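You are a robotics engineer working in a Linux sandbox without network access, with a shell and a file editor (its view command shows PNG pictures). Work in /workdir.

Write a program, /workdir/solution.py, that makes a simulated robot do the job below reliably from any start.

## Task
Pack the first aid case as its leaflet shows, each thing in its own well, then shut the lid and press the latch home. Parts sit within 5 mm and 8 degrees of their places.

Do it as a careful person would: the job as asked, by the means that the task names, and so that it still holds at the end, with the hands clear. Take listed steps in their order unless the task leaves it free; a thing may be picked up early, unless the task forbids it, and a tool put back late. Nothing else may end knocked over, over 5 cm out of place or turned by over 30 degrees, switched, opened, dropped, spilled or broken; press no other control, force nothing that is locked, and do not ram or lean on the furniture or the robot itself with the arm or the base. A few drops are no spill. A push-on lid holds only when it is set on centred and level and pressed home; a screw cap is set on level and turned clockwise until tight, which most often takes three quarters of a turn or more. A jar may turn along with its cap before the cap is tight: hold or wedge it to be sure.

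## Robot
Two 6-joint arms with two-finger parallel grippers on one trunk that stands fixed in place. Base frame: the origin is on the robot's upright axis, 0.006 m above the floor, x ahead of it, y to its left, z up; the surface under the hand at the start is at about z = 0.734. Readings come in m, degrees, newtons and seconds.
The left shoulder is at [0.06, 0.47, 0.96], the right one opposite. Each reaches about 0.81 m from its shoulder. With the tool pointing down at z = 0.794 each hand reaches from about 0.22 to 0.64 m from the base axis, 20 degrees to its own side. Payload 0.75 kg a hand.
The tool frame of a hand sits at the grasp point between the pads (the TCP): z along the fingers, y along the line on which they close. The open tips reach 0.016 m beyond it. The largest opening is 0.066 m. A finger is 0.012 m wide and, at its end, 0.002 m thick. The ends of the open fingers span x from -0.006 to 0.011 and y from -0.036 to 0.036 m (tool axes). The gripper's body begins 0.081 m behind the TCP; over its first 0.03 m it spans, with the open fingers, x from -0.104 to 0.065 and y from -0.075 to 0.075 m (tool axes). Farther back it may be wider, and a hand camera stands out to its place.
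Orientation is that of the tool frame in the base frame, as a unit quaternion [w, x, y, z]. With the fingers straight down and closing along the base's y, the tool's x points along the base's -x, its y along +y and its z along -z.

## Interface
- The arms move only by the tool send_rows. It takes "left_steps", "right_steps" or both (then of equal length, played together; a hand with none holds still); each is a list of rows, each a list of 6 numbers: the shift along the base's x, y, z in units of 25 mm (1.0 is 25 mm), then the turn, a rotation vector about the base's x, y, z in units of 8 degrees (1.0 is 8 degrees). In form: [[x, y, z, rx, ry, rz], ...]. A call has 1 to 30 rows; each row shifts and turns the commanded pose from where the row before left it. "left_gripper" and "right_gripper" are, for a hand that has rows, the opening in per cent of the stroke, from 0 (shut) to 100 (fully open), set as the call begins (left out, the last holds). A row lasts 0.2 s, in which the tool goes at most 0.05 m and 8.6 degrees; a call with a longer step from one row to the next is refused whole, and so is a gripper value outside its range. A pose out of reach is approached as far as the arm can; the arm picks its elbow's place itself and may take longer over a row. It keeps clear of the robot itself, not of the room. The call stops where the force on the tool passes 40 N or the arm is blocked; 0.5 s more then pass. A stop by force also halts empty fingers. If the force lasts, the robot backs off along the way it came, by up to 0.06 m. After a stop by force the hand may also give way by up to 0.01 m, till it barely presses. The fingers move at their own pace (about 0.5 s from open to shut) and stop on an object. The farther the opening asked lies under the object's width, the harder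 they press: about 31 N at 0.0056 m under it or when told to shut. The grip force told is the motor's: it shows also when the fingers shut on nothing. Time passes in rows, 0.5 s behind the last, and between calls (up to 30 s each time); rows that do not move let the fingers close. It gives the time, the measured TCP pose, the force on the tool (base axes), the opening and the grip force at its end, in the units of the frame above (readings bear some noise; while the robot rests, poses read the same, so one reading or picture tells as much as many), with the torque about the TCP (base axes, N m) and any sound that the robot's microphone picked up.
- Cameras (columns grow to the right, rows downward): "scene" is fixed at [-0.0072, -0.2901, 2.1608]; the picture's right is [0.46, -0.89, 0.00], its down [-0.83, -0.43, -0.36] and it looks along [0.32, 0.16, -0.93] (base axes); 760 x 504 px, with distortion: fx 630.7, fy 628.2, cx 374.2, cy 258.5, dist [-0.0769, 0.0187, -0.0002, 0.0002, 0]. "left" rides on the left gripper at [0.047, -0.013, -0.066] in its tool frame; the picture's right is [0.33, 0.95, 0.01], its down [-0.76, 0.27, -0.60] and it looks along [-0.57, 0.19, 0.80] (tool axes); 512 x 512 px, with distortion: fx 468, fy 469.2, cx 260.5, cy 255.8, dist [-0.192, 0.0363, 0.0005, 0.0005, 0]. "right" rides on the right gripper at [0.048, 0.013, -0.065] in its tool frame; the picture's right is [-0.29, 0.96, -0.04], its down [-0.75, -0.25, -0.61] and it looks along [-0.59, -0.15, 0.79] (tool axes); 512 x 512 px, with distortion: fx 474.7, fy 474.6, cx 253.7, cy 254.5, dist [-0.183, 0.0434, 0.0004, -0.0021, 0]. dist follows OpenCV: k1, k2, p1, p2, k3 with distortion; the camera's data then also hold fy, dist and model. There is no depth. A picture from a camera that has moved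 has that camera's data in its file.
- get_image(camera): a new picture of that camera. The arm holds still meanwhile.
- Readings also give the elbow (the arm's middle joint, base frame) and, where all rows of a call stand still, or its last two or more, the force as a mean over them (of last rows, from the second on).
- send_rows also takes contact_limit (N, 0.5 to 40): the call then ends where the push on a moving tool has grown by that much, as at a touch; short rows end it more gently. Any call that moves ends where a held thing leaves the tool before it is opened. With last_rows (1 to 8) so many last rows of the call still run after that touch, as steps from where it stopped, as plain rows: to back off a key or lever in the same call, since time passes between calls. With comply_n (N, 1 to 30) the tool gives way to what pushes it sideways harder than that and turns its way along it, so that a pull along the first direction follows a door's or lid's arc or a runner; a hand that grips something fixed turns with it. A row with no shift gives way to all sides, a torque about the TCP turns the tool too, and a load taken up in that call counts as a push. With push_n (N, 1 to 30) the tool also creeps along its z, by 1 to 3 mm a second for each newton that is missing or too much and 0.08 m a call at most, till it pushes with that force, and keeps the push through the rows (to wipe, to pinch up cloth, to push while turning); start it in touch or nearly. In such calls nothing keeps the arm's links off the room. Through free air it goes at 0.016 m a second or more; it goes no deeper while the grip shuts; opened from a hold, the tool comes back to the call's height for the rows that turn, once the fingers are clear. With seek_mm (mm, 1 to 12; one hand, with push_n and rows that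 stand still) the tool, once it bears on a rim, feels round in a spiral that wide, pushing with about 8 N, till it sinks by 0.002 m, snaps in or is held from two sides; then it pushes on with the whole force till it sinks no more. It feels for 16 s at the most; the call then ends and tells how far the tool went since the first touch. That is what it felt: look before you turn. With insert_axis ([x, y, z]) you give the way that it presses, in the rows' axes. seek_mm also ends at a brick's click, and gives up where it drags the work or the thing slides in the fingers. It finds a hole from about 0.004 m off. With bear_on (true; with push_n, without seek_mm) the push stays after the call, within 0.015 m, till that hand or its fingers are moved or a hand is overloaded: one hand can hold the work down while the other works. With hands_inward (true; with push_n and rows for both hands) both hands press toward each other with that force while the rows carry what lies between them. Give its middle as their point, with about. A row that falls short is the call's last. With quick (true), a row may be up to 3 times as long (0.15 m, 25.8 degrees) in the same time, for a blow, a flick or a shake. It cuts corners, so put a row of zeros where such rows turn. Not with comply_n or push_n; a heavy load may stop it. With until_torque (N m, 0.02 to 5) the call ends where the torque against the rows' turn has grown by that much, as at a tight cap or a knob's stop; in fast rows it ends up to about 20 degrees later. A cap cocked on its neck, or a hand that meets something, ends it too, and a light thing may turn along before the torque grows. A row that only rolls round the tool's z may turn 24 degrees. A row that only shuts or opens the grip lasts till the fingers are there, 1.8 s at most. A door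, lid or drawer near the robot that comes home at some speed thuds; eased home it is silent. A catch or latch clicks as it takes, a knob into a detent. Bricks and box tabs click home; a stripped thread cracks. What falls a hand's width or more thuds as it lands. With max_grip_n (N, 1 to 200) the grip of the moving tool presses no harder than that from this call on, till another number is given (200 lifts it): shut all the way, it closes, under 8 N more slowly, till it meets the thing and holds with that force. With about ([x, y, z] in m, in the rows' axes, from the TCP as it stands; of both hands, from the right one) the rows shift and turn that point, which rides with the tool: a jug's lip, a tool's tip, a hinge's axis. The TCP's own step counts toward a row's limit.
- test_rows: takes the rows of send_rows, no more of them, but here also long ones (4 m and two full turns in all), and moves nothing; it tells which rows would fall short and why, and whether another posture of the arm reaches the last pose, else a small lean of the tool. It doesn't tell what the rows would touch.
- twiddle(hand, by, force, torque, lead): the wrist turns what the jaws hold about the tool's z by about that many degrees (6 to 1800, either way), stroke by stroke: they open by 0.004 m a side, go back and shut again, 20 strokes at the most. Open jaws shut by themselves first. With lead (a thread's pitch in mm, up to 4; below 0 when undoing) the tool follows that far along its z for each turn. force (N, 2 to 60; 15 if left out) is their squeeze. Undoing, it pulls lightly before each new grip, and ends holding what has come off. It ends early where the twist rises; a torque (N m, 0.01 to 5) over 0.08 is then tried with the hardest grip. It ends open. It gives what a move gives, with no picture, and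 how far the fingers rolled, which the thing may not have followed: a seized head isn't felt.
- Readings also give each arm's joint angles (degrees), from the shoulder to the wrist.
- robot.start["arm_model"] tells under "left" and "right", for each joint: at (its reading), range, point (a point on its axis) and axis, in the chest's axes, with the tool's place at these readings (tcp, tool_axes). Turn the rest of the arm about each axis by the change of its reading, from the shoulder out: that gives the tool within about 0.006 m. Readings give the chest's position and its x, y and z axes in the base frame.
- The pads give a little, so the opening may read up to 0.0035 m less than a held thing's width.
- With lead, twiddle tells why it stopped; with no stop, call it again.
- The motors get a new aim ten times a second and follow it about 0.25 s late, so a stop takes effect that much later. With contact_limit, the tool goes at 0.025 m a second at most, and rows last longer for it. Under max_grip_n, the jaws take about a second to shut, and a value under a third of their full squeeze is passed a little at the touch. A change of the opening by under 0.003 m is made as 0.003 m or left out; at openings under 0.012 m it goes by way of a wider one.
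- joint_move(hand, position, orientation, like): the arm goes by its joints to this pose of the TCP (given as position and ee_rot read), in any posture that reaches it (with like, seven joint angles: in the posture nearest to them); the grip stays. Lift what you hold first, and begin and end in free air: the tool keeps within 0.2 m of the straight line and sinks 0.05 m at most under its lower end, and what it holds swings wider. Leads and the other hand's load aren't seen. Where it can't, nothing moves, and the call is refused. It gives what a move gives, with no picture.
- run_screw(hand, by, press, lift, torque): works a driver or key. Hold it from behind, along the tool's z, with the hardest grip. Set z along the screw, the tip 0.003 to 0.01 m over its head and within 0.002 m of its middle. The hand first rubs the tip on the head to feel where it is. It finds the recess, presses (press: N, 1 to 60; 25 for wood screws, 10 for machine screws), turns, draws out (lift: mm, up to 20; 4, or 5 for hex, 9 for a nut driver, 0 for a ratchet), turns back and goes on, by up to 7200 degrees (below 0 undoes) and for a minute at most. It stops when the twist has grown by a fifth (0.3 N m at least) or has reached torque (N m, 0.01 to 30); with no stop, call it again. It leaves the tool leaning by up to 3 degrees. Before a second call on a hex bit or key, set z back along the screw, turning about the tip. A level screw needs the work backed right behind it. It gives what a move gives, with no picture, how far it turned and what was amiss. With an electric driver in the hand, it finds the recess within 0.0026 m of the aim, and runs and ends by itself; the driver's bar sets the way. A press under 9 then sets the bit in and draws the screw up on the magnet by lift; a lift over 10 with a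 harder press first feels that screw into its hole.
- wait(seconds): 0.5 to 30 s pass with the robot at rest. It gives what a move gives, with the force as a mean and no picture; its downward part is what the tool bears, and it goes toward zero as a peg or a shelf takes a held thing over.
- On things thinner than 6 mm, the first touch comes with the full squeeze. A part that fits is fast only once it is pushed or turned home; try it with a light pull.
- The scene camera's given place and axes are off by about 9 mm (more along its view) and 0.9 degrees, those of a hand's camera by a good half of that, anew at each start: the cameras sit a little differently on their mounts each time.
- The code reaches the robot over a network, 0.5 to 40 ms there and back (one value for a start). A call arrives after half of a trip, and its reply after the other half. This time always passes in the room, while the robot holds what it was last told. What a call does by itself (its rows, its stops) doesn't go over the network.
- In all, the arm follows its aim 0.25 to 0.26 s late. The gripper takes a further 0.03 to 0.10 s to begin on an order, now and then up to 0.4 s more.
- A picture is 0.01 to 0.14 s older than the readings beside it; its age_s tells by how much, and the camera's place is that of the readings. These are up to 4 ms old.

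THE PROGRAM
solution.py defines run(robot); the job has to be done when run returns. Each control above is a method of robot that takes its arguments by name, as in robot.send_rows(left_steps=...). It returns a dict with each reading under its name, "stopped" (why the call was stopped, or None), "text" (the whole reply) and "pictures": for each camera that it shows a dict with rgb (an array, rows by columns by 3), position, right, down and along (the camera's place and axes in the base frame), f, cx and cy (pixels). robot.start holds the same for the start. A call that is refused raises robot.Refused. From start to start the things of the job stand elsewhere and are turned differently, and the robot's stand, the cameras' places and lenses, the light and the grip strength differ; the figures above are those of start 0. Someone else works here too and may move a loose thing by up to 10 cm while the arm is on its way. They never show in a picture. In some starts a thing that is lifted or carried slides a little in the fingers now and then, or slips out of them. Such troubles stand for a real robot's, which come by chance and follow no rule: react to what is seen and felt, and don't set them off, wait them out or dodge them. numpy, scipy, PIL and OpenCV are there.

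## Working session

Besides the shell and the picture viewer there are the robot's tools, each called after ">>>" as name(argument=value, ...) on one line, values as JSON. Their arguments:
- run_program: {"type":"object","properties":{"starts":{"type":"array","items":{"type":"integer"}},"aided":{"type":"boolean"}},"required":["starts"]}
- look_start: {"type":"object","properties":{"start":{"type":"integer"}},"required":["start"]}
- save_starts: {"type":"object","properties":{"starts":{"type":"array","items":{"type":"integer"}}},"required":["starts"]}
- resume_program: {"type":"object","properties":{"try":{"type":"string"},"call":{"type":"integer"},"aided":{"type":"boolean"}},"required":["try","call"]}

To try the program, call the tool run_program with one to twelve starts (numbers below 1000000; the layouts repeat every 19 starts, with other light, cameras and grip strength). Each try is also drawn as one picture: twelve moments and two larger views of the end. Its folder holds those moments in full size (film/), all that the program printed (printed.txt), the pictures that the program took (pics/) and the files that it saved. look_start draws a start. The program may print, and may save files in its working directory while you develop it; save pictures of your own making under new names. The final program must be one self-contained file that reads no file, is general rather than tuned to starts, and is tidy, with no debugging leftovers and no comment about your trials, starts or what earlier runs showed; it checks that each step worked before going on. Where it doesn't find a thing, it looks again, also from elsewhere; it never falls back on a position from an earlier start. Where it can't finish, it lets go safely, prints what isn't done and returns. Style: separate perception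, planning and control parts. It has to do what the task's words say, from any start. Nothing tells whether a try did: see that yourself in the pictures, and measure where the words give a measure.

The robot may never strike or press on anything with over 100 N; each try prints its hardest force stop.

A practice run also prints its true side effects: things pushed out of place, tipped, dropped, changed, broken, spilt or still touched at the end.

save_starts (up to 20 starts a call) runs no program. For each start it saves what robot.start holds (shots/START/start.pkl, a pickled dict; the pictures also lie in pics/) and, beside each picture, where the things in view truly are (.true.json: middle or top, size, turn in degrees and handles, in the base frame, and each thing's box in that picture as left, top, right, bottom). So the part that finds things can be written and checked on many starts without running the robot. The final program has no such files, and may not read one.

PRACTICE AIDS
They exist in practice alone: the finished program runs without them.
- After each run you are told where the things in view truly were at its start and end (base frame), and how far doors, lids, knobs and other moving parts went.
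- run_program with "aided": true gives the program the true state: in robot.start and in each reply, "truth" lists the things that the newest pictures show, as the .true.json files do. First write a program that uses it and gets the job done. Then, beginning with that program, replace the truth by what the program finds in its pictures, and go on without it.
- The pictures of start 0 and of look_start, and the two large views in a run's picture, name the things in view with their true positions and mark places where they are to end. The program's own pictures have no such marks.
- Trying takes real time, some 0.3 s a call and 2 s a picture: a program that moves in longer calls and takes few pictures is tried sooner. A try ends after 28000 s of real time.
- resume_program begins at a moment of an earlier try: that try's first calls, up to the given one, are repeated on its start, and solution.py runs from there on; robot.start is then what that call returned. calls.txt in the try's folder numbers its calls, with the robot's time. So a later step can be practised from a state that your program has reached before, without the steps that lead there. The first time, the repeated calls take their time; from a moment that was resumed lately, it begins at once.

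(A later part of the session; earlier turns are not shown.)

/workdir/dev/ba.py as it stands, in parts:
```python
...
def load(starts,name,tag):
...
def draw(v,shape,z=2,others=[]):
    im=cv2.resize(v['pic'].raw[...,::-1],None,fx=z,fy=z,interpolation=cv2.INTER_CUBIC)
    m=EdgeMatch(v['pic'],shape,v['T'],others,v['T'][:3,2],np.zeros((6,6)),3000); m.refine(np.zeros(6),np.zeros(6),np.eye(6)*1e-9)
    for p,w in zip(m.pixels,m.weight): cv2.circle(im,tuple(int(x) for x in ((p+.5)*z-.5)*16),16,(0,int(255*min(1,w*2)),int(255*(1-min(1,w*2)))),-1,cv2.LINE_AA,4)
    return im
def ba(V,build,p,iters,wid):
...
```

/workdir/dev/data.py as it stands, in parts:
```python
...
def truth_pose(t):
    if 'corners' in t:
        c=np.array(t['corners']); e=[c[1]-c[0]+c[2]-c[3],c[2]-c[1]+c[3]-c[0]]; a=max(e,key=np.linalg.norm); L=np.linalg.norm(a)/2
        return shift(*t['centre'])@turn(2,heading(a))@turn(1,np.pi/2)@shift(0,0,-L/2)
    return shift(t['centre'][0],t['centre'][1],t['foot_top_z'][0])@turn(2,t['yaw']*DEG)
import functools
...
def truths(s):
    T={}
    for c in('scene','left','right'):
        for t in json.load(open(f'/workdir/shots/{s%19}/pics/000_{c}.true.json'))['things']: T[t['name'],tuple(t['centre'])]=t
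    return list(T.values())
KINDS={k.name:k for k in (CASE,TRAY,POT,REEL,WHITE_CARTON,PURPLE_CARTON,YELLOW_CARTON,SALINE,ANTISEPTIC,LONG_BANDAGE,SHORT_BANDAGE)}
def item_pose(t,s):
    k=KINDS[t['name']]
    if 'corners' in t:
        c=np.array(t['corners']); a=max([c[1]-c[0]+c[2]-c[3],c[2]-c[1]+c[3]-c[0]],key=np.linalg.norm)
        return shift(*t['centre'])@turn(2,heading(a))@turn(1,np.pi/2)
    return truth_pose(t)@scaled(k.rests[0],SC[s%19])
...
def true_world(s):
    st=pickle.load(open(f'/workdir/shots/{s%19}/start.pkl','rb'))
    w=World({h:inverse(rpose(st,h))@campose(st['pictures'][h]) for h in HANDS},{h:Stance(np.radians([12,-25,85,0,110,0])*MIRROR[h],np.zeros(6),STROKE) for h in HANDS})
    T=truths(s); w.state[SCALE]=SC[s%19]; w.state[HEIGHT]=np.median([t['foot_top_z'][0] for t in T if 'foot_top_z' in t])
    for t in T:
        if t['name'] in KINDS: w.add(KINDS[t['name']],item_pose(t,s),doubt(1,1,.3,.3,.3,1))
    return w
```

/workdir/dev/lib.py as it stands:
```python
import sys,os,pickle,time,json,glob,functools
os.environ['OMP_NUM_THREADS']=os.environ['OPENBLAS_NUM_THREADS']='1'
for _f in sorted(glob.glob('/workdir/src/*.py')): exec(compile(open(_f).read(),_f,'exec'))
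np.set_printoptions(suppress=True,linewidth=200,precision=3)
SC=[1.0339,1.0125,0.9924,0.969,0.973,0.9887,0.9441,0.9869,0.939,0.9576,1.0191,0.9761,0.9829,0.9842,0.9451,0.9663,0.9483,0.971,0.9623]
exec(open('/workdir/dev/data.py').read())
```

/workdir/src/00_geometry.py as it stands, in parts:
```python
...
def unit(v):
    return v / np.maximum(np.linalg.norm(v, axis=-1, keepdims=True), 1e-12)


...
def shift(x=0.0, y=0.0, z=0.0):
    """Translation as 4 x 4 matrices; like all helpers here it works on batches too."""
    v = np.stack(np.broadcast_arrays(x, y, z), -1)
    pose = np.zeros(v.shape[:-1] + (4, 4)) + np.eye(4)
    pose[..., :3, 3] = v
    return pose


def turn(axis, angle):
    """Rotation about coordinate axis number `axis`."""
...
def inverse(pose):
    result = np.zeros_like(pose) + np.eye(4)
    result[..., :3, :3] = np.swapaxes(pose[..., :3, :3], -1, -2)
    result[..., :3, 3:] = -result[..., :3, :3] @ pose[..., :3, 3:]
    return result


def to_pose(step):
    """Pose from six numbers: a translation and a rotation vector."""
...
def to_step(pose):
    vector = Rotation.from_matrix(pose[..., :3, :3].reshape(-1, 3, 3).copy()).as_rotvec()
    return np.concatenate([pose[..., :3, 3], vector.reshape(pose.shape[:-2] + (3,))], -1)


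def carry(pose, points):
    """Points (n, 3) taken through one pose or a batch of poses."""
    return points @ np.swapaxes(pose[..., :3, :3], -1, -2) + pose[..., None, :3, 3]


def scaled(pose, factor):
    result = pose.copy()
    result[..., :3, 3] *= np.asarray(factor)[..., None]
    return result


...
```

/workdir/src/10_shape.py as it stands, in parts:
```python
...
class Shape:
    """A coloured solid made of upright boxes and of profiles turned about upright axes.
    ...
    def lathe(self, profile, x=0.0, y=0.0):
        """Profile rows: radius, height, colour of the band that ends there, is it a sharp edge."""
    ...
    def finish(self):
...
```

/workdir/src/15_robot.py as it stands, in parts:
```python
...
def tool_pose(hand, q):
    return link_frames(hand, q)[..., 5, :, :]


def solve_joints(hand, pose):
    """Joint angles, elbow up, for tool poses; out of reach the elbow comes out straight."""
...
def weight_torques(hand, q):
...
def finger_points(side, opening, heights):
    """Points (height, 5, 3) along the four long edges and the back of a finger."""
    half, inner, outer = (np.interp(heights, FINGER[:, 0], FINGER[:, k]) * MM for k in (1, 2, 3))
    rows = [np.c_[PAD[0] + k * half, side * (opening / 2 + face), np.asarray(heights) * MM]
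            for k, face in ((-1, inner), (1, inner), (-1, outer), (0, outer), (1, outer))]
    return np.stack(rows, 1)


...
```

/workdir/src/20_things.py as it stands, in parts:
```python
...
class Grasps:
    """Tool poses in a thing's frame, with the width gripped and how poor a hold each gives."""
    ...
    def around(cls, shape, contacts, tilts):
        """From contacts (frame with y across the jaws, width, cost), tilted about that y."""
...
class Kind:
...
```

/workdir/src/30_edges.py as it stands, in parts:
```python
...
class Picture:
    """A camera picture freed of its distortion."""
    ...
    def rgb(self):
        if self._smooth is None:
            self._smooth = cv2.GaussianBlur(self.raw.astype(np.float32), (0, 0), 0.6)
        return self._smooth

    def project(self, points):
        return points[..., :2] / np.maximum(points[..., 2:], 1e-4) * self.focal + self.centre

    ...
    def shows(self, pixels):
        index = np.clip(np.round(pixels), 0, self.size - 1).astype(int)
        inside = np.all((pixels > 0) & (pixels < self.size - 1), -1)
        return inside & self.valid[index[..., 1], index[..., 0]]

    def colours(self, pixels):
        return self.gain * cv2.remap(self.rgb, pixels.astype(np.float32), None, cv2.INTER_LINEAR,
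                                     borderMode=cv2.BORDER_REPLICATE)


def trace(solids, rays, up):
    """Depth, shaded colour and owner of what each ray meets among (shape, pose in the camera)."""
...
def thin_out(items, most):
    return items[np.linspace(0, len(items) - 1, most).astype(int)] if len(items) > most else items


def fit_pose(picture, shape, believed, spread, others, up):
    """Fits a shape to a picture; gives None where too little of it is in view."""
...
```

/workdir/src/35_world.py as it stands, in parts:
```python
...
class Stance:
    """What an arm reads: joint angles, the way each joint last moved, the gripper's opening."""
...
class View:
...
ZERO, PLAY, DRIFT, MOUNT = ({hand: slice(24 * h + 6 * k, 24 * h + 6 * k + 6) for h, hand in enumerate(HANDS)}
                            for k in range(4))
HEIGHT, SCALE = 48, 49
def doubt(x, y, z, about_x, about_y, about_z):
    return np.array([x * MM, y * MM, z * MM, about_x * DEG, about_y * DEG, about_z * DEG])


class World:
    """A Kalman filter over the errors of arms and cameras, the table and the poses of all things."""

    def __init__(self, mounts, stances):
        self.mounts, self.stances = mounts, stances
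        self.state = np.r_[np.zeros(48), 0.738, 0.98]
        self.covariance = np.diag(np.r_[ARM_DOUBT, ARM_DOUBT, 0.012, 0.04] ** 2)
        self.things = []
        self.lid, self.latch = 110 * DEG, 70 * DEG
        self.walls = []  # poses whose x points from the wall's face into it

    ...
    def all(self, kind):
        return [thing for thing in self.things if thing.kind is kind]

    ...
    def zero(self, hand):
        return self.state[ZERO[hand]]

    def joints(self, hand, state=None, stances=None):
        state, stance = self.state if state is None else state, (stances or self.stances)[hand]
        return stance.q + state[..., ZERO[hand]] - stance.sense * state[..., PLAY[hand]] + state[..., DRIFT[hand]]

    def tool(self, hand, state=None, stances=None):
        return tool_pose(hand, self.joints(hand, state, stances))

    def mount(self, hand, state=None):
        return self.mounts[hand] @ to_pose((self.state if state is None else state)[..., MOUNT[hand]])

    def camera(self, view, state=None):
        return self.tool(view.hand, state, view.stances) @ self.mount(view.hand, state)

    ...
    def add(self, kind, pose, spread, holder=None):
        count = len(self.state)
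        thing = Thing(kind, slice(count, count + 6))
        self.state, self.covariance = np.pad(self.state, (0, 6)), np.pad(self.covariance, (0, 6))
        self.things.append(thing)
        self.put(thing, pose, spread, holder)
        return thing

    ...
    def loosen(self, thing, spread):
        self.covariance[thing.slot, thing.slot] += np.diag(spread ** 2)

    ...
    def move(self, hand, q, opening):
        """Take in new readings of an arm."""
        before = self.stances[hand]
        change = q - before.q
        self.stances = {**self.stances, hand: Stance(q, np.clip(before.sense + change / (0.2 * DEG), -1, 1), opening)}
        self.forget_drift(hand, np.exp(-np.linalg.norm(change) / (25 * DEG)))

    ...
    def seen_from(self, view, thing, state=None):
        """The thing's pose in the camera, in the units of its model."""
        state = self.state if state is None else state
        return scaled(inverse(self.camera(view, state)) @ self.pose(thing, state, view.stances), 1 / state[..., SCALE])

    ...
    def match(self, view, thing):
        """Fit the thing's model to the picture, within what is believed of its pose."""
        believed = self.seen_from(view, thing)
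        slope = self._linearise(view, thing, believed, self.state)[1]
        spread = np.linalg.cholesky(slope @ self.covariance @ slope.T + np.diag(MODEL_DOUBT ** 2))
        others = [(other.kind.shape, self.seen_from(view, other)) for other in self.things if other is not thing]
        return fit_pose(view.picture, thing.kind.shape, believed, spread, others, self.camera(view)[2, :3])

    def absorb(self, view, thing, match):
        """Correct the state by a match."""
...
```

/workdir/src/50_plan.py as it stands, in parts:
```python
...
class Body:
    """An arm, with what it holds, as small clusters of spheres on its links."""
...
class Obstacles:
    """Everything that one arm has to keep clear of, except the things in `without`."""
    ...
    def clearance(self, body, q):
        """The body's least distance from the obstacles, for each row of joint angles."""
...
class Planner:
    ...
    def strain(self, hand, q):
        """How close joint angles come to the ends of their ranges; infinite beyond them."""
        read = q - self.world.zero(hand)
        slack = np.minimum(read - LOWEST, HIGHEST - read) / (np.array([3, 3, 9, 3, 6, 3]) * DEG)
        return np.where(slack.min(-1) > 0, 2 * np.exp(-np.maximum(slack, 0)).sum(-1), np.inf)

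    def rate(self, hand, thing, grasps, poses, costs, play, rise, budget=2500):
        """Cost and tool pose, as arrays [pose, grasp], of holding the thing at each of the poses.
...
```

```bash
cd /workdir
python3 - <<'E'
s=open('src/50_plan.py').read()
s=s.rstrip('\n')+'''

    def line(self, hand, start, end):
        """Joint angles along a straight way of the tool."""
        step = to_step(inverse(start) @ end)
        count = 2 + int(max(np.linalg.norm(step[:3]) / 0.012, np.linalg.norm(step[3:]) / (5 * DEG)))
        return solve_joints(hand, start @ to_pose(np.linspace(0, 1, count)[:, None] * step))

    def way_out(self, body, obstacles, tool, least=0.03):
        """A tool pose in open space with a clear straight way to this one, or None."""
        ways = [carry(turn(2, a * DEG) @ turn(1, b * DEG), Z[None])[0] for b in (12, 30, 55) for a in range(0, 360, 45)]
        ways = np.array([Z, -tool[:3, 2], unit(Z - tool[:3, 2])] + ways)
        lengths = np.r_[4:20:4, 20:131:10] * MM
        poses = shift(*np.moveaxis(ways[:, None] * lengths[:, None], -1, 0)) @ tool
        q = solve_joints(body.hand, poses)
        gap = obstacles.clearance(body, q.reshape(-1, 6)).reshape(q.shape[:2])
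        jump = np.abs(q - solve_joints(body.hand, tool)).max(-1) > 70 * DEG
        risk = np.where(jump | (gap < -MM), np.inf, np.exp(-np.maximum(gap, -MM) / 0.003))
        cost = (np.cumsum(risk, 1) + 0.1 * np.maximum.accumulate(self.strain(body.hand, q), 1) + lengths
                + 0.3 * (1 - ways[:, 2:]) + 100 * np.maximum(0.016 - gap, 0))
        cost[(lengths < least) | (gap < 0.007)] = np.inf
        return poses[np.unravel_index(cost.argmin(), cost.shape)] if np.isfinite(cost.min()) else None

    def route(self, body, obstacles, start, end):
        """Postures to go through from one to another, straight in joint space; None if none."""
        at_ends = obstacles.clearance(body, np.array([start, end]))

        def clear(a, b):
            way = np.linspace(a, b, 3 + int(travel(a, b) / 0.02))
            needed = [gap - 2 * MM + 0.1 * travel(way, q) for gap, q in zip(at_ends, (start, end))]
            return np.all(obstacles.clearance(body, way) >= np.minimum(np.minimum(*needed), 0.018))

        if clear(start, end):
            return [end]
        part = self.random.choice([0, 0, 0.25, 0.5, 0.75, 1, 1], (500, 1))
        size = self.random.uniform(0.1, 1, (500, 1)) * DEG
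        vias = start + part * (end - start) + size * self.random.normal([0, -25, 5, 0, 0, 0], [15, 15, 22, 15, 20, 15], (500, 6))
        vias = vias[np.isfinite(self.strain(body.hand, vias))]
        vias = vias[obstacles.clearance(body, vias) >= 0.02]
        firsts, lasts = [], []
        for via in vias[np.argsort(travel(vias, start) + travel(vias, end))][:160]:
            first, last = clear(start, via), clear(via, end)
            if first and last:
                return [via, end]
            firsts, lasts = firsts + [via] * int(first), lasts + [via] * int(last)
            if min(len(firsts), len(lasts)) >= 25:
                break
        pairs = sorted(itertools.product(firsts, lasts), key=lambda p: travel(start, p[0]) + travel(*p) + travel(p[1], end))
        return next(([a, b, end] for a, b in pairs[::1 + len(pairs) // 150] if clear(a, b)), None)

    def viewpoints(self, hand, points, weights, distance, near, effort=0.25):
        """Postures from which the hand's camera sees the most of the weighted points, best first."""
        world, count = self.world, 4000
        lens = world.lenses[hand]
        aims = points[self.random.choice(len(points), (count, 3), p=weights / weights.sum())].mean(1)
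        angles = self.random.uniform([-np.pi, 0, -np.pi], [np.pi, 50 * DEG, np.pi], (count, 3)).T
        cameras = (shift(*aims.T) @ turn(2, angles[0]) @ turn(1, angles[1]) @ turn(2, angles[2])
                   @ shift(z=distance * self.random.uniform(0.85, 1.5, count)) @ DOWN @ turn(0, -7 * DEG))
        q = solve_joints(hand, cameras @ inverse(world.mount(hand)))
        keep = self.strain(hand, q) < 1.5
        q, cameras = q[keep], cameras[keep]
        local = carry(inverse(cameras), points)
        sharpness = np.minimum(distance / np.linalg.norm(local, axis=-1), 1)
        seen = weights / weights.sum() * sharpness * lens.shows(lens.project(local)) * (local[..., 2] > 0.08)
        loss = effort * sum(travel(q, other) for other in near) + 0.3 * (1 + cameras[:, 2, 2])
        order = np.argsort(loss - seen.sum(1))[:400]
        body = Body(world, hand, STROKE)
        order = order[Obstacles(world, hand).clearance(body, q[order]) >= 0.02][:30]
        solids = [(thing.kind.shape, world.pose(thing)) for thing in world.things]
        for k in order:
            inside = [(shape, scaled(inverse(cameras[k]) @ pose, 1 / world.scale)) for shape, pose in solids]
            seen[k] *= trace(inside, local[k] / local[k, :, 2:], Z)[0] * world.scale > local[k, :, 2] - 3 * MM
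        order = order[np.argsort(loss[order] - seen[order].sum(1))]
        return [(q[k], seen[k].sum()) for k in order]


def travel(a, b):
    """Roughly how far the farthest-moving part of an arm goes between two postures."""
    return np.linalg.norm((a - b) * [0.6, 0.6, 0.42, 0.2, 0.22, 0.11], axis=-1)


'''
open('src/50_plan.py','w').write(s)

s=open('src/30_edges.py').read()
s=s.replace('''    def colours(self''','''    def fingers(self, mount, opening, margin):
        """Where the fingers come in the picture, widened by `margin` pixels."""
        mask = np.zeros(self.valid.shape, np.uint8)
        for side in (-1, 1):
            points = carry(inverse(mount), finger_points(side, opening, np.arange(16, -60, -4)).reshape(-1, 3))
            outline = cv2.convexHull(self.project(points[points[:, 2] > 0.012]).astype(np.int32))
            cv2.fillConvexPoly(mask, outline, 1)
            cv2.polylines(mask, [outline], True, 1, 2 * margin)
        return mask > 0

    def hide_fingers(self, mount, opening):
        dark = (self.rgb.max(-1) < 62) & (np.ptp(self.rgb, axis=-1) < 14) & self.fingers(mount, opening, 30)
        dark = cv2.morphologyEx(dark.astype(np.uint8), cv2.MORPH_OPEN, np.ones((5, 5)))
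        self.valid &= cv2.dilate(dark, np.ones((9, 9))) == 0

    def colours(self''')
open('src/30_edges.py','w').write(s)
s=open('src/35_world.py').read()
s=s.replace('''    def __init__(self, mounts, stances):
        self.mounts, self.stances = mounts, stances
''','''    def __init__(self, start):
        self.mounts = {hand: inverse(read_tool(start, hand)) @ read_camera(start["pictures"][hand]) for hand in HANDS}
        self.stances = {hand: Stance(read_joints(start, hand), np.zeros(6), start[f"{hand}_width"]) for hand in HANDS}
        self.lenses = {hand: Picture(start["pictures"][hand]) for hand in HANDS}
        for hand, lens in self.lenses.items():
            border = cv2.erode(lens.valid.astype(np.uint8), np.ones((41, 41)), borderValue=0)
            lens.valid = (border > 0) & ~lens.fingers(self.mounts[hand], STROKE, 20)
''')
s=s.replace('''class World:''','''def read_tool(reply, hand):
    pose = shift(*reply[f"{hand}_position"])
    pose[:3, :3] = Rotation.from_quat(np.roll(reply[f"{hand}_ee_rot"], -1)).as_matrix()
    return pose


def read_camera(picture):
    pose = shift(*picture["position"])
    pose[:3, :3] = Rotation.from_matrix(np.array([picture[k] for k in ("right", "down", "along")]).T).as_matrix()
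    return pose


def read_joints(reply, hand):
    """From the tool's pose, which is read more finely than the angles are."""
    return solve_joints(hand, read_tool(reply, hand))


class World:''')
open('src/35_world.py','w').write(s)
s=open('dev/data.py').read()
a=s.index("    w=World("); b=s.index("    T=truths(s); w.state")
s=s[:a]+"    w=World(st); w.stances={h:Stance(np.radians([12,-25,85,0,110,0])*MIRROR[h],np.zeros(6),STROKE) for h in HANDS}\n"+s[b:]
open('dev/data.py','w').write(s)
E
cat > src/60_control.py <<'E'
# ==================================================================================================
# Control
# ==================================================================================================

SAG = np.array([0, 0.18, 0.04, 0.6, 0.3, 0]) * DEG  # for each N m of weight
FRICTION = np.array([0.16, 1.08, 0.3, 0.14, 0.18, 0.17]) * DEG


class Setback(Exception):
    """A step did not go as planned; the job takes stock and tries again."""


class Arm:
    """Moves one arm along joint paths, leading it by what its weight and friction will take."""

    def __init__(self, robot, world, hand):
        self.robot, self.world, self.hand = robot, world, hand
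        self.reply = robot.start
        self.lead = np.zeros(6)
        self.command = self._command(world.stances[hand].q, self.lead)
        self.learning = 1.0

    def _command(self, q, lead):
        return tool_pose(self.hand, q - SAG * weight_torques(self.hand, q) + FRICTION * lead)

    def _send(self, poses, **options):
        poses = np.concatenate([[self.command], poses])
        moves = np.diff(poses[:, :3, 3], axis=0) / 0.025
        turns = to_step(poses[1:] @ inverse(poses[:-1]))[:, 3:] / (8 * DEG)
        rows = np.c_[moves, turns].tolist()
        for first in range(0, len(rows), 30):
            self.reply = self.robot.send_rows(**{f"{self.hand}_steps": rows[first:first + 30]}, **options)
            for hand in HANDS:
                self.world.move(hand, read_joints(self.reply, hand), self.reply[f"{hand}_width"])
            if self.reply["stopped"]:
                self.command, self.learning = read_tool(self.reply, self.hand), 1.0
                raise Setback(self.reply["stopped"])
        self.command = poses[-1]

    def follow(self, legs, pace=0.04, free=True, **options):
        """Go along legs (arrays of true joint angles), easing in and out of each."""
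        rows, here = [], self.world.stances[self.hand].q
        state = self.world.state
        for leg in legs:
            way = np.vstack([here, leg - self.world.zero(self.hand) - state[DRIFT[self.hand]]])
            way[1:] += np.clip((way[1:] - here) / (0.2 * DEG) + self.world.stances[self.hand].sense, -1, 1) * state[PLAY[self.hand]]
            rows += self._rows(way, pace)
            here = way[-1]
        self._send(self._limit([self.command] + rows), **options)
        miss = read_tool(self.reply, self.hand)[:3, 3] - tool_pose(self.hand, here)[:3, 3]
        if free and np.linalg.norm(miss) < (0.03 if self.learning > 0.4 else 0.008):
            twist = to_step(inverse(tool_pose(self.hand, here)) @ read_tool(self.reply, self.hand)) * [0, 0, 0, 1, 1, 1]
            self.command = shift(*self.learning * miss) @ self.command @ to_pose(self.learning * twist)
            self.learning = max(0.25, self.learning / (1 + self.learning))

    def _rows(self, way, pace):
        tools = tool_pose(self.hand, way)
        turning = np.linalg.norm(to_step(inverse(tools[:-1]) @ tools[1:])[:, 3:], axis=1)
        marks = np.r_[0, np.cumsum(np.maximum(travel(way[1:], way[:-1]) / pace, turning / (7 * DEG)) + 1e-6)]
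        count = int(marks[-1]) + 3
        speed = np.minimum(np.minimum(np.arange(1, count + 1) / 2, np.arange(count, 0, -1) / 3), 1)
        at = np.r_[0, np.cumsum(speed)] / speed.sum() * marks[-1]
        q = np.stack([np.interp(at, marks, column) for column in way.T], 1)
        leads = []
        for change in np.diff(q, axis=0):
            self.lead = np.clip(0.5 * self.lead + change * count / (0.08 * DEG), -1, 1)
            leads.append(self.lead)
        return list(self._command(q, np.array(leads[:1] + leads)))

    @staticmethod
    def _limit(poses):
        """The poses after the first, with more put in wherever a row would be too long."""
        result = []
        for a, b in zip(poses, poses[1:]):
            step = to_step(inverse(a) @ b)
            count = 1 + int(max(np.linalg.norm(step[:3]) / 0.049, np.linalg.norm(step[3:]) / (8.4 * DEG)))
            result += list(a @ to_pose(np.arange(1, count + 1)[:, None] / count * step))
        return result

    def grip(self, opening, squeeze=None):
        options = {f"{self.hand}_gripper": float(np.clip(100 * opening / STROKE, 0, 100))}
        if squeeze:
            options["max_grip_n"] = squeeze
        self._send([self.command], **options)
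        return self.reply[f"{self.hand}_width"]


E
cat > dev/rec.py <<'E'
class Recorder:
    """wraps the robot and logs every call (pictures as png bytes)"""
    def __init__(s,r):
        s.r=r; s.start=r.start; s.Refused=r.Refused; s.f=open('rec.pkl','wb'); s.n=0; pickle.dump(('start',{},s.pack(r.start)),s.f)
    def pack(s,o):
        o=dict(o); o['pictures']={c:{**p,'rgb':cv2.imencode('.png',p['rgb'],[cv2.IMWRITE_PNG_COMPRESSION,1])[1]} for c,p in (o.get('pictures') or {}).items()}; return o
    def note(s,name,data): pickle.dump(('note',name,data),s.f); s.f.flush()
    def __getattr__(s,name):
        def call(**kw):
            o=getattr(s.r,name)(**kw); s.n+=1; pickle.dump((name,kw,s.pack(o)),s.f); s.f.flush(); return o
        return call
def records(d):
    f=open(f'/workdir/runs/{d}/rec.pkl','rb')
    while True:
        try: n,kw,o=pickle.load(f)
        except EOFError: return
        if n!='note':
            for p in o['pictures'].values(): p['rgb']=cv2.imdecode(p['rgb'],1)
        yield n,kw,o
E
echo "exec(open('/workdir/dev/rec.py').read())" >> dev/lib.py
cat > dev/exp_common.py <<'E'
class Exp:
    def __init__(s,robot):
        s.r=Recorder(robot); s.w=w=World(robot.start); s.P=Planner(w); s.A={h:Arm(s.r,w,h) for h in HANDS}
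        T=robot.start['truth']; t=[t for t in T if t['name']==CASE.name][0]
        lay=min(range(19),key=lambda k:np.linalg.norm(np.subtract([u for u in truths(k) if u['name']==CASE.name][0]['centre'],t['centre'])))
        w.state[SCALE]=SC[lay]; w.state[HEIGHT]=t['foot_top_z'][0]; s.lay=lay
        dz=t['foot_top_z'][0]-[u for u in truths(lay) if u['name']==CASE.name][0]['foot_top_z'][0]
        for t in truths(lay):
            if t['name'] in KINDS: w.add(KINDS[t['name']],shift(z=dz)@item_pose(t,lay),doubt(1,1,1,.3,.3,2))
        w.walls=[shift(0,-.58,0)@turn(2,-np.pi/2),shift(.85,0,0)]
        for h in HANDS:
            T=w.tool(h); s.A[h].follow([s.P.line(h,T,shift(z=1.17-T[2,3])@T),np.radians([[14,-20,85,0,110,0]])*MIRROR[h]])
    def see(s,h,things,tag=''):
        p=Picture(s.r.get_image(camera=h)['pictures'][h]); w=s.w; p.hide_fingers(w.mount(h),w.stances[h].opening); v=View(h,p,w.stances); out=[]
        for t in things:
            m=w.match(v,t)
            if m and m.score>.3 and m.count>60: w.absorb(v,t,m)
            out.append(m and (round(float(m.score),2),round(float(m.surprise),1)))
        s.r.note('view',dict(tag=tag,cam=w.camera(v),state=w.state.copy(),out=out,poses=[(t.kind.name,w.seen_from(v,t)) for t in w.things])); return out
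    def go(s,h,q,**kw):
        w=s.w; r=s.P.route(Body(w,h,w.stances[h].opening),Obstacles(w,h,**kw),w.joints(h),q)
        if r is None: return False
        s.A[h].follow([x[None] for x in r]); return True
    def line(s,h,T,**kw): s.A[h].follow([s.P.line(h,s.w.tool(h),T)[1:]],**kw)
    def park(s,h): return s.go(h,np.radians([14,-20,85,0,110,0])*MIRROR[h])
    def look(s,h,t,dist,near=None,effort=.25):
        w=s.w; pts=carry(w.pose(t),thin_out(t.kind.shape.edges[:,:3],60)*w.scale)
        for q,v in s.P.viewpoints(h,pts,np.ones(len(pts)),dist,[w.joints(h) if near is None else near],effort)[:4]:
            if s.go(h,q): return True
    def calibrate(s,h,n=5):
        c=s.w.first(CASE)
        for k in range(n):
            if s.look(h,c,.42-.03*k,np.radians([45,0,70,0,90,[0,140,70,-70,-140][k%5]])*MIRROR[h],.8): print(h,s.see(h,[c]),end='')
E
cat > solution.py <<'E'
exec(open('/workdir/dev/lib.py').read()); exec(open('/workdir/dev/exp_common.py').read())
def run(robot):
    e=Exp(robot); w=e.w; P=e.P; rng=np.random.default_rng(0)
    LEAF=Kind('leaflet',Shape().box((590,900),(-900,-120),(0,300),WHITE).finish()); w.add(LEAF,shift(z=w.table),doubt(1,1,1,1,1,1))
    for h in HANDS:
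        e.calibrate(h)
        for t in w.things:
            p=w.pose(t)[:3,3]
            if t.kind in(CASE,TRAY,LEAF) or (p[1]>0)!=(h=='left') or 'carton' in t.kind.name: continue
            for k in range(2 if t.kind is LONG_BANDAGE else 5):
                near=w.joints(h)+rng.normal(size=6)*[0,0,0,.8,.6,1.5]
                if e.look(h,t,.16,near,.8): e.see(h,[],t.kind.name)
        e.park(h)
    c=w.first(CASE); C=w.pose(c)
    con=[(shift(x*MM,-79.9*MM,81*MM),WALL,abs(x)/50) for x in(-60,-30,30,60)]+[(shift(k*131.8*MM,0,81*MM)@turn(2,np.pi/2),WALL,1) for k in(-1,1)]
    con+=[(f@turn(2,np.pi),a,b) for f,a,b in con]
    G=Grasps.around(CASE.shape,con,np.arange(-50,51,5)); G.poses=scaled(G.poses,w.scale)
    best=min(((x[0][0]+G.costs).min(),h,x[1][0,(x[0][0]+G.costs).argmin()]) for h in HANDS for x in [P.rate(h,c,G,C[None],np.zeros(1),.02,.04)])
    _,h,T=best; print('\npinch',best[:2],(inverse(C)@T)[:3].round(3)); A=e.A[h]
    A.grip(.022); e.go(h,solve_joints(h,shift(z=.05)@T)); e.see(h,[c]); e.line(h,T,pace=.02); print('w',A.grip(0))
    d=-C[:3,1]*.03
    for k in (1,2,3):
        e.line(h,shift(*d*k)@T,pace=.01,free=False); w.loosen(c,doubt(20,20,1,1,1,8))
        print(e.see(h,[c]),A.reply[h+'_force'],(w.tool(h)-T)[:3,3]*1e3,to_step(inverse(C)@w.pose(c))*[1e3,1e3,1e3,57,57,57])
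    A.grip(.02); e.line(h,shift(z=.06)@w.tool(h)); e.park(h)
    print('z',w.table,w.scale,SC[e.lay],[round(w.state[t.slot][2]*1e3,1) for t in w.things[:1]])
E
```

```text
(no output)
```

>>> run_program(starts=[15,18], aided=true)

```text
start 15: the program ran to its end; ended at 203 s after 114 calls; force stops 0; side effects: none; picture: runs/007_start15/film.png
truly, at the start (base frame, m): first aid case middle [0.558, -0.021, 0.786], turned -80.0 degrees; white dressing carton middle [0.398, -0.338, 0.757], turned 99.0 degrees; purple lozenge carton middle [0.33, -0.031, 0.764], turned -13.0 degrees; yellow plaster carton middle [0.516, 0.164, 0.777], turned 126.0 degrees; small saline bottle middle [0.512, 0.406, 0.797], turned -160.0 degrees; small antiseptic bottle middle [0.358, 0.326, 0.797], turned -73.0 degrees; red balm pot middle [0.486, -0.292, 0.762], turned -32.0 degrees; long crepe bandage middle [0.595, 0.321, 0.754]; long crepe bandage middle [0.41, 0.068, 0.754]; long crepe bandage middle [0.43, 0.37, 0.754]; lift out tray middle [0.368, -0.194, 0.754], turned -109.0 degrees; short crepe bandage middle [0.425, 0.272, 0.752]; plaster tape reel middle [0.446, -0.501, 0.753], turned -155.0 degrees; plaster tape reel middle [0.604, -0.292, 0.753], turned -92.0 degrees; green latch middle [0.706, 0.006, 0.999], turned to 70.0 degrees (shut 0.0, open 80.0)
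truly, at the end (base frame, m): first aid case middle [0.475, -0.031, 0.786], turned -78.0 degrees; white dressing carton middle [0.398, -0.338, 0.757], turned 99.0 degrees; purple lozenge carton middle [0.33, -0.031, 0.764], turned -13.0 degrees; yellow plaster carton middle [0.516, 0.164, 0.777], turned 126.0 degrees; small saline bottle middle [0.512, 0.406, 0.797], turned -160.0 degrees; small antiseptic bottle middle [0.358, 0.326, 0.797], turned -73.0 degrees; red balm pot middle [0.486, -0.292, 0.762], turned -32.0 degrees; long crepe bandage middle [0.595, 0.321, 0.754]; long crepe bandage middle [0.359, 0.058, 0.754]; long crepe bandage middle [0.43, 0.37, 0.754]; lift out tray middle [0.333, -0.204, 0.754], turned -106.0 degrees; short crepe bandage middle [0.425, 0.272, 0.752]; plaster tape reel middle [0.446, -0.501, 0.753], turned -155.0 degrees; plaster tape reel middle [0.604, -0.292, 0.753], turned -92.0 degrees
truly, parts that move: green latch turns from 0 (shut) to 80 (open) degrees: 70 at the start, 70 to 70 on the way, 70 at the end; case lid turns from 0 (shut) to 110 (open) degrees: 110 at the start, 110 to 110 on the way, 110 at the end; green case handle turns from 0 (shut) to 90 (open) degrees: 0 at the start, 0 to 0 on the way, 0 at the end
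left [(0.27, 0.9)]left [(0.25, 1.0)]left [(0.25, 0.9)]left [(0.3, 0.8)]left [(0.3, 0.9)]right [(0.44, 1.6)]right [(0.47, 1.2)]right [(0.45, 1.0)]right [(0.5, 1.7)]right [(0.46, 1.1)]
pinch (np.float64(0.8342088126746121), 'left') [[ 0.866 -0.     0.5   -0.034]
 [-0.    -1.    -0.    -0.078]
 [ 0.5   -0.    -0.866  0.083]]
w 0.009
[(0.28, 2.8)] [16.2, -10.5, -1.8] [-19.04   -1.993   8.282] [ 0.043 -0.046  3.216  0.01   0.108 -0.261]
[(0.03, 2.0)] [16.6, -10.2, -2.7] [-47.904  -6.501   6.344] [ 0.043 -0.046  3.216  0.01   0.108 -0.261]
[None] [13.2, -7.7, -3.8] [-76.636 -11.751   4.856] [ 0.043 -0.046  3.216  0.01   0.108 -0.261]
z 0.7369070002416555 0.9653892218915732 0.9663 [np.float64(-0.0)]

start 18: the program ran to its end; ended at 206 s after 111 calls; force stops 0; side effects: none; picture: runs/007_start18/film.png
truly, at the start (base frame, m): first aid case middle [0.466, -0.052, 0.778], turned -89.0 degrees; white dressing carton middle [0.612, -0.419, 0.749], turned -4.0 degrees; purple lozenge carton middle [0.556, 0.37, 0.756], turned 92.0 degrees; yellow plaster carton middle [0.571, 0.299, 0.769], turned -43.0 degrees; small saline bottle middle [0.603, 0.1, 0.789], turned 48.0 degrees; small antiseptic bottle middle [0.606, 0.17, 0.789], turned 26.0 degrees; red balm pot middle [0.395, -0.308, 0.754], turned -22.0 degrees; long crepe bandage middle [0.479, 0.178, 0.746]; long crepe bandage middle [0.294, 0.239, 0.746]; long crepe bandage middle [0.353, 0.166, 0.746]; lift out tray middle [0.474, -0.49, 0.745], turned 120.0 degrees; short crepe bandage middle [0.601, -0.231, 0.744]; plaster tape reel middle [0.28, 0.311, 0.745], turned 113.0 degrees; plaster tape reel middle [0.604, -0.167, 0.745], turned 110.0 degrees; case lid middle [0.602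, -0.049, 0.895], turned to 110.0 degrees (shut 0.0, open 110.0); green latch middle [0.616, -0.049, 0.99], turned to 70.0 degrees (shut 0.0, open 80.0)
truly, at the end (base frame, m): first aid case middle [0.386, -0.054, 0.778], turned -87.0 degrees; white dressing carton middle [0.612, -0.419, 0.749], turned -4.0 degrees; purple lozenge carton middle [0.556, 0.37, 0.756], turned 92.0 degrees; yellow plaster carton middle [0.571, 0.299, 0.769], turned -43.0 degrees; small saline bottle middle [0.603, 0.1, 0.789], turned 48.0 degrees; small antiseptic bottle middle [0.606, 0.17, 0.789], turned 26.0 degrees; red balm pot middle [0.395, -0.308, 0.754], turned -22.0 degrees; long crepe bandage middle [0.479, 0.178, 0.746]; long crepe bandage middle [0.294, 0.239, 0.746]; long crepe bandage middle [0.353, 0.166, 0.746]; lift out tray middle [0.474, -0.49, 0.745], turned 120.0 degrees; short crepe bandage middle [0.601, -0.231, 0.744]; plaster tape reel middle [0.28, 0.311, 0.745], turned 113.0 degrees; plaster tape reel middle [0.604, -0.167, 0.745], turned 110.0 degrees
truly, parts that move: case lid turns from 0 (shut) to 110 (open) degrees: 110 at the start, 110 to 110 on the way, 110 at the end; green latch turns from 0 (shut) to 80 (open) degrees: 70 at the start, 70 to 70 on the way, 70 at the end; green case handle turns from 0 (shut) to 90 (open) degrees: 0 at the start, 0 to 0 on the way, 0 at the end
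left [(0.59, 2.0)]left [(0.56, 1.3)]left [(0.66, 1.3)]left [(0.64, 0.7)]left [(0.63, 0.8)]right [(0.48, 1.6)]right [(0.45, 1.1)]right [(0.47, 0.3)]right [(0.49, 1.7)]right [(0.48, 0.9)]
pinch (np.float64(0.7273392220439392), 'right') [[-0.94  -0.    -0.342 -0.025]
 [ 0.     1.     0.    -0.077]
 [ 0.342  0.    -0.94   0.082]]
w 0.0062
[(0.52, 1.4)] [16.0, 11.7, -2.8] [-22.973  -2.045   3.003] [ -0.225 -21.139   0.725  -0.251  -0.21    1.11 ]
[(0.11, 0.8)] [14.3, 11.9, -2.0] [-52.233  -2.534   2.477] [ -0.225 -21.139   0.725  -0.251  -0.21    1.11 ]
[None] [13.5, 11.1, -3.2] [-81.82   -3.731   2.509] [ -0.225 -21.139   0.725  -0.251  -0.21    1.11 ]
z 0.736115089697045 0.956300689286805 0.9623 [np.float64(0.6)]
```

```bash
cd /workdir
cat > tmp/a.py <<'E'
exec(open('dev/lib.py').read())
A=[];B={}
for d in('007_start15','007_start18'):
    for n,kw,o in records(d):
        if n=='get_image': im=o['pictures'][kw['camera']]['rgb']; p=o['pictures'][kw['camera']]
        if n=='note':
            if o['tag']=='': A.append(im)
            else:
                P=Picture(p); c=min([T[:3,3] for k,T in o['poses'] if k==o['tag']],key=lambda x:np.hypot(*x[:2])); u=P.project(c); r=P.focal/c[2]*(KINDS[o['tag']].shape.reach+.008)
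                B.setdefault(o['tag'],[]).append(cv2.warpAffine(P.raw,np.array([[r/128,0,u[0]-r],[0,r/128,u[1]-r]]),(256,256),flags=cv2.WARP_INVERSE_MAP|cv2.INTER_CUBIC))
print({k:len(v) for k,v in B.items()},len(A))
L=[v[k] for v in B.values() for k in np.linspace(0,len(v)-1,3).astype(int)]
cv2.imwrite('tmp/v.png',np.vstack([np.hstack([A[0],A[10],A[11]])]+[np.hstack(L[k:k+6]) for k in range(0,len(L)-5,6)])[...,::-1])
E
python3 tmp/a.py
```

```text
{'small saline bottle': 10, 'small antiseptic bottle': 10, 'long crepe bandage': 12, 'short crepe bandage': 10, 'red balm pot': 10, 'plaster tape reel': 18} 28
```

View /workdir/tmp/v.png

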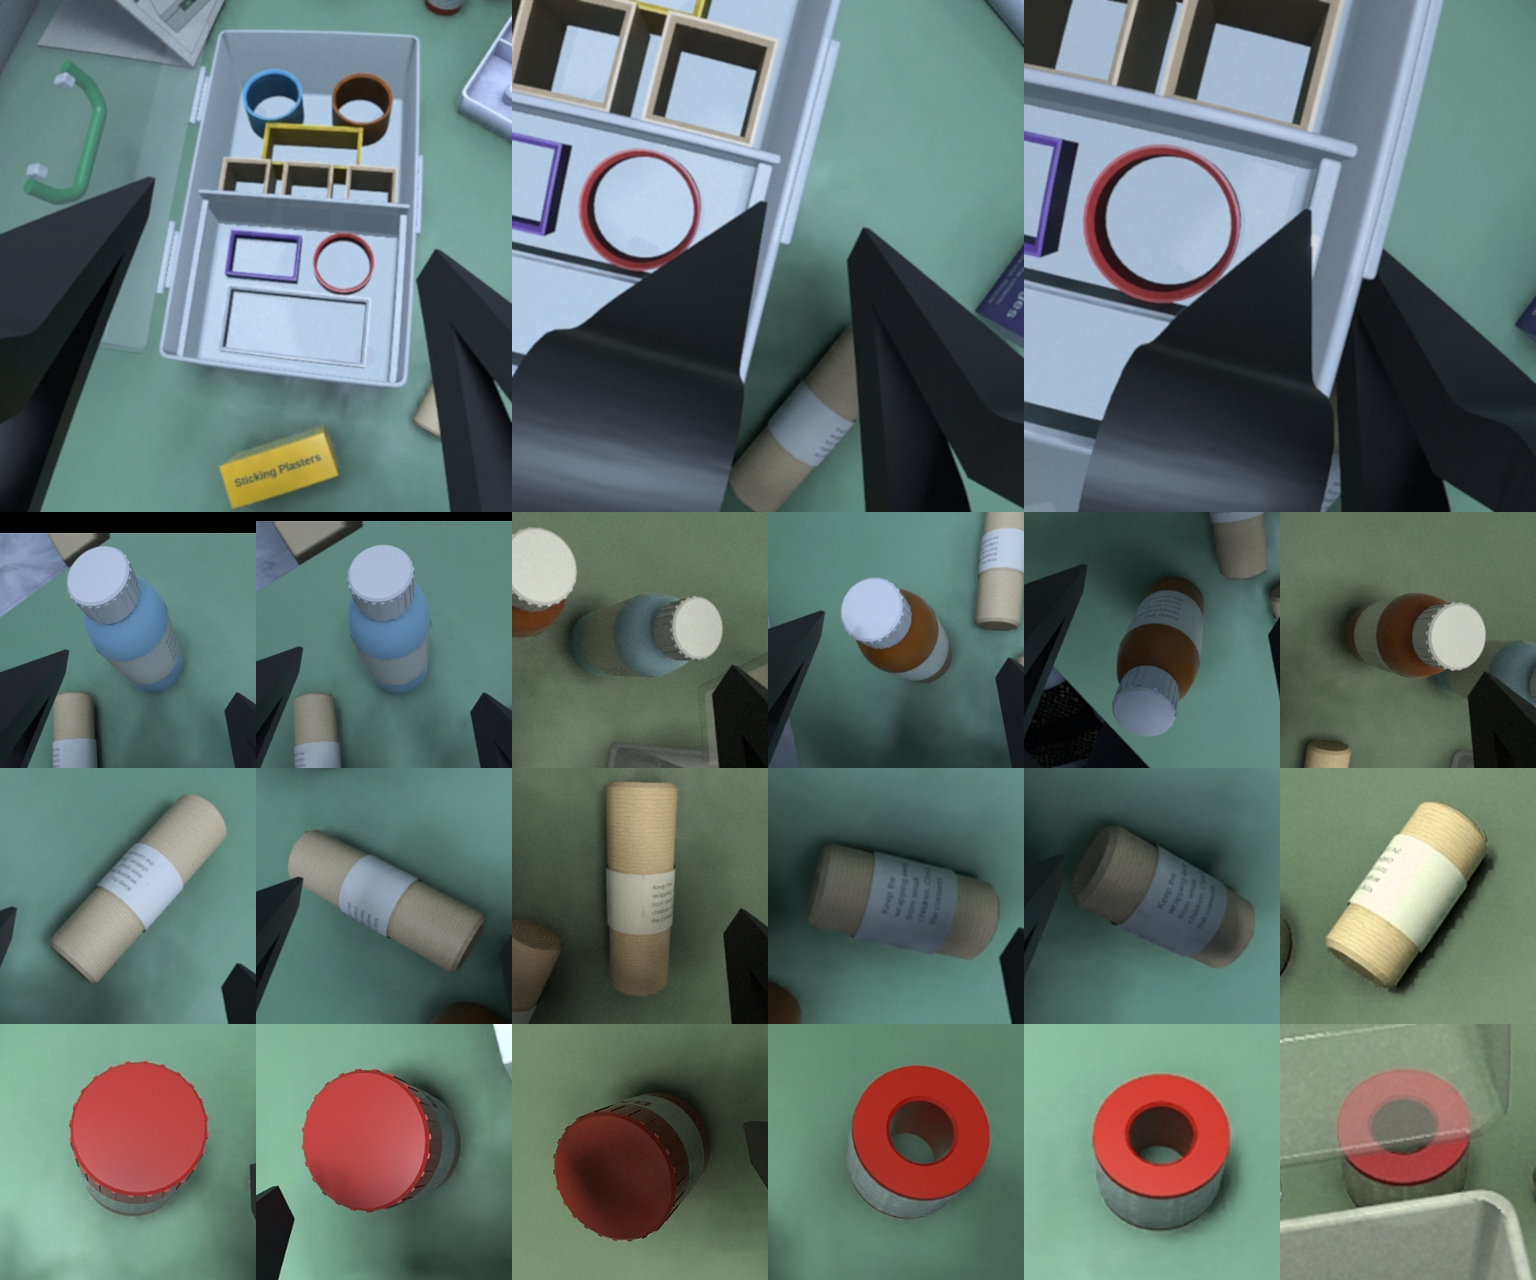

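```bash
cd /workdir && cat > tmp/a.py <<'E'
exec(open('dev/ba.py').read())
B={}
for d in('007_start15','007_start18'):
    for n,kw,o in records(d):
        if n=='get_image': p=o['pictures'][kw['camera']]
        if n=='note' and o['tag']:
            P=Picture(p); T=min([T for k,T in o['poses'] if k==o['tag']],key=lambda x:np.hypot(*x[:2,3])); 
            md=np.median(P.raw.reshape(-1,3),0); g=np.array(TABLE)/md; P.gain=(g/g[1]).astype(np.float32)
            P.valid&=cv2.dilate((P.rgb.max(-1)<40).astype(np.uint8),np.ones((7,7)))==0; P._smooth=None
            B.setdefault(o['tag'],[]).append(dict(pic=P,T0=T,T=T))
def G(p): return type('g',(),p)
def bot(c):
    def f(p):
        g=G(p); return Shape(2.0).lathe([(0,-58.6,c,0),(g.r0,-58.6,c,0),(g.r,g.z0,c,1),(g.r,g.z1,c,1),(g.r,g.z2,GREY,1),(g.r,16,c,0),(g.r3,24,c,0),(g.r4,32,c,0),(11,38,c,0),(11,g.zc,c,0),(g.rc,g.zc,WHITE,1),(g.rc,57,WHITE,0),(g.rt,58.6,WHITE,1),(0,58.6,WHITE,0)]).finish()
    return f
pb=dict(r0=20,r=22,z0=-56,z1=-42,z2=5,r3=20.5,r4=16,zc=42,rc=13,rt=12.5)
def band(half):
    def f(p):
        g=G(p); return Shape(2.0).lathe([(0,-half,BEIGE,0),(g.re,-half,BEIGE,1),(g.r,-g.zc,BEIGE,1),(g.r,-g.b,BEIGE,0),(g.rb,-g.b,WHITE,1),(g.rb,g.b,WHITE,1),(g.r,g.b,WHITE,0),(g.r,g.zc,BEIGE,1),(g.re,half,BEIGE,1),(0,half,BEIGE,0)]).finish()
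    return f
def potf(p):
    g=G(p); return Shape(2.0).lathe([(0,-22.2,RED,0),(g.r,g.z0,RED,1),(g.r,g.z1,RED,1),(g.r,g.z2,GREY,1),(g.r,10,RED,0),(20.5,10,RED,0),(20.5,21,RED,0),(g.rt,22.2,RED,1),(0,22.2,RED,0)]).finish()
def reelf(p):
    g=G(p); return Shape(2.0).lathe([(g.ri,-13.3,RED,1),(19.2,-13.3,RED,1),(19.2,g.z,GREY,1),(19.2,13.3,RED,1),(g.rh,13.3,RED,1),(g.ri,g.zh,RED,1),(g.ri,-13.3,BROWN,0)]).finish()
J=[(SALINE,bot((130,175,215)),pb),(ANTISEPTIC,bot(BROWN),pb),(LONG_BANDAGE,band(48.7),dict(re=12,r=14,zc=46.5,b=16,rb=14.5)),(SHORT_BANDAGE,band(29.4),dict(re=11,r=13,zc=27.2,b=14,rb=13.5)),(POT,potf,dict(r=20,z0=-21,z1=-13,z2=5,rt=20)),(REEL,reelf,dict(ri=9.3,z=11.7,rh=10.3,zh=12.4))]
out=[]
for k,f,p in J:
    V=B[k.name]; sh=f(p); print(k.name)
    for v in V:
        m=fit_pose(v['pic'],sh,v['T0'],np.diag(doubt(3,3,3,.5,.5,.5) if 'band' not in k.name else doubt(3,3,3,3,.5,.5)),[],v['T0'][:3,2] if 'band' not in k.name else -v['T0'][:3,0]); v['T']=m.pose
    import io,contextlib
    with contextlib.redirect_stdout(io.StringIO()): p=ba(V,f,p,14,[5]*3+[3]*4+[2]*4+[1.3]*3)
    print({a:round(float(x),1) for a,x in p.items()},np.array([v['score'] for v in V]).round(2))
    for v in (V[0],V[3],V[-2]):
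        im=draw(v,f(p),2); P=v['pic']; c=v['T'][:3,3]; u=P.project(c)*2; r=2*P.focal/c[2]*(k.shape.reach+.008)
        out.append(cv2.warpAffine(im,np.array([[r/128,0,u[0]-r],[0,r/128,u[1]-r]]),(256,256),flags=cv2.WARP_INVERSE_MAP|cv2.INTER_LINEAR))
F=[]
for d in('007_start15','007_start18'):
    A=[]
    for n,kw,o in records(d):
        if n=='start': w=World(o)
        if n=='send_rows': last=o
        if n=='get_image': h=kw['camera']; p=o['pictures'][h]
        if n=='note':
            w.state=o['state']
            if not o['tag']: A.append((h,p,last[h+'_width']))
    print(w.state[:48].reshape(8,6)*np.array([[57]*6]*3+[[1e3]*3+[57]*3]+[[57]*6]*3+[[1e3]*3+[57]*3]))
    for h,p,op in [A[0],A[10]]:
        P=Picture(p); im=P.raw[...,::-1].copy()
        for side in(-1,1):
            X3=finger_points(side,op,np.arange(16,-56,-4))
            for j in (0,1,2,4): cv2.polylines(im,[(P.project(carry(inverse(w.mount(h)),X3[:,j]))*16).astype(np.int32)],False,(0,0,255) if j<2 else (0,255,255),1,cv2.LINE_AA,4)
        F.append(im[24:-24,24:-24])
cv2.imwrite('tmp/v.png',np.vstack([np.hstack(out[k:k+6]) for k in (0,6,12)]+[np.hstack([F[0],F[1],F[3]])]))
E
python3 tmp/a.py
```

```text
small saline bottle
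{'r0': 20.0, 'r': 27.7, 'z0': -69.7, 'z1': -42.0, 'z2': 5.0, 'r3': 24.9, 'r4': 22.6, 'zc': 42.0, 'rc': 18.2, 'rt': 17.1} [0.41 0.39 0.42 0.41 0.41 0.28 0.31 0.34 0.34 0.35]
small antiseptic bottle
{'r0': 20.0, 'r': 25.6, 'z0': -72.7, 'z1': -42.0, 'z2': 5.0, 'r3': 23.1, 'r4': 21.1, 'zc': 42.0, 'rc': 16.5, 'rt': 15.8} [0.49 0.36 0.26 0.38 0.4  0.39 0.42 0.41 0.37 0.37]
long crepe bandage
{'re': 12.3, 'r': 14.7, 'zc': 46.8, 'b': 13.6, 'rb': 15.6} [0.42 0.4  0.28 0.37 0.41 0.24 0.31 0.39 0.35 0.28 0.36 0.31]
short crepe bandage
{'re': 11.6, 'r': 13.8, 'zc': 27.5, 'b': 13.7, 'rb': 14.6} [0.46 0.39 0.49 0.42 0.52 0.47 0.5  0.47 0.39 0.49]
red balm pot
{'r': 19.9, 'z0': -19.9, 'z1': -9.9, 'z2': 9.7, 'rt': 19.2} [0.41 0.4  0.46 0.46 0.37 0.37 0.46 0.48 0.47 0.46]
plaster tape reel
{'ri': 9.2, 'z': 11.7, 'rh': 10.1, 'zh': 12.3} [0.64 0.6  0.63 0.63 0.65 0.62 0.56 0.59 0.62 0.62 0.51 0.5  0.44 0.48 0.63 0.3  0.31 0.35]
[[-0.249 -0.242 -0.608  0.454 -0.269  0.97 ]
 [-0.     0.001 -0.005  0.001 -0.009 -0.045]
 [ 0.002  0.006  0.004 -0.004 -0.003 -0.005]
 [-4.692 -1.049 -3.318  0.062 -0.057  0.04 ]
 [-0.114  0.93  -0.731 -1.066  1.567 -1.217]
 [ 0.     0.02  -0.008  0.025  0.034  0.005]
 [-0.    -0.    -0.     0.     0.     0.   ]
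 [-0.982 -1.916  4.875  0.077  0.402  0.261]]
[[ 1.832 -0.311  0.053 -4.109  0.914  4.114]
 [ 0.003 -0.005  0.014  0.019 -0.009  0.02 ]
 [ 0.    -0.    -0.     0.    -0.    -0.   ]
 [-2.294  5.026  3.411  0.074  0.19   0.232]
 [-0.799 -0.402  0.367  3.052 -1.296 -2.488]
 [ 0.009  0.001  0.015  0.024  0.021 -0.009]
 [ 0.004  0.004  0.01  -0.003  0.009  0.001]
 [ 3.021 -0.761  1.674 -0.223  0.514  0.23 ]]
```

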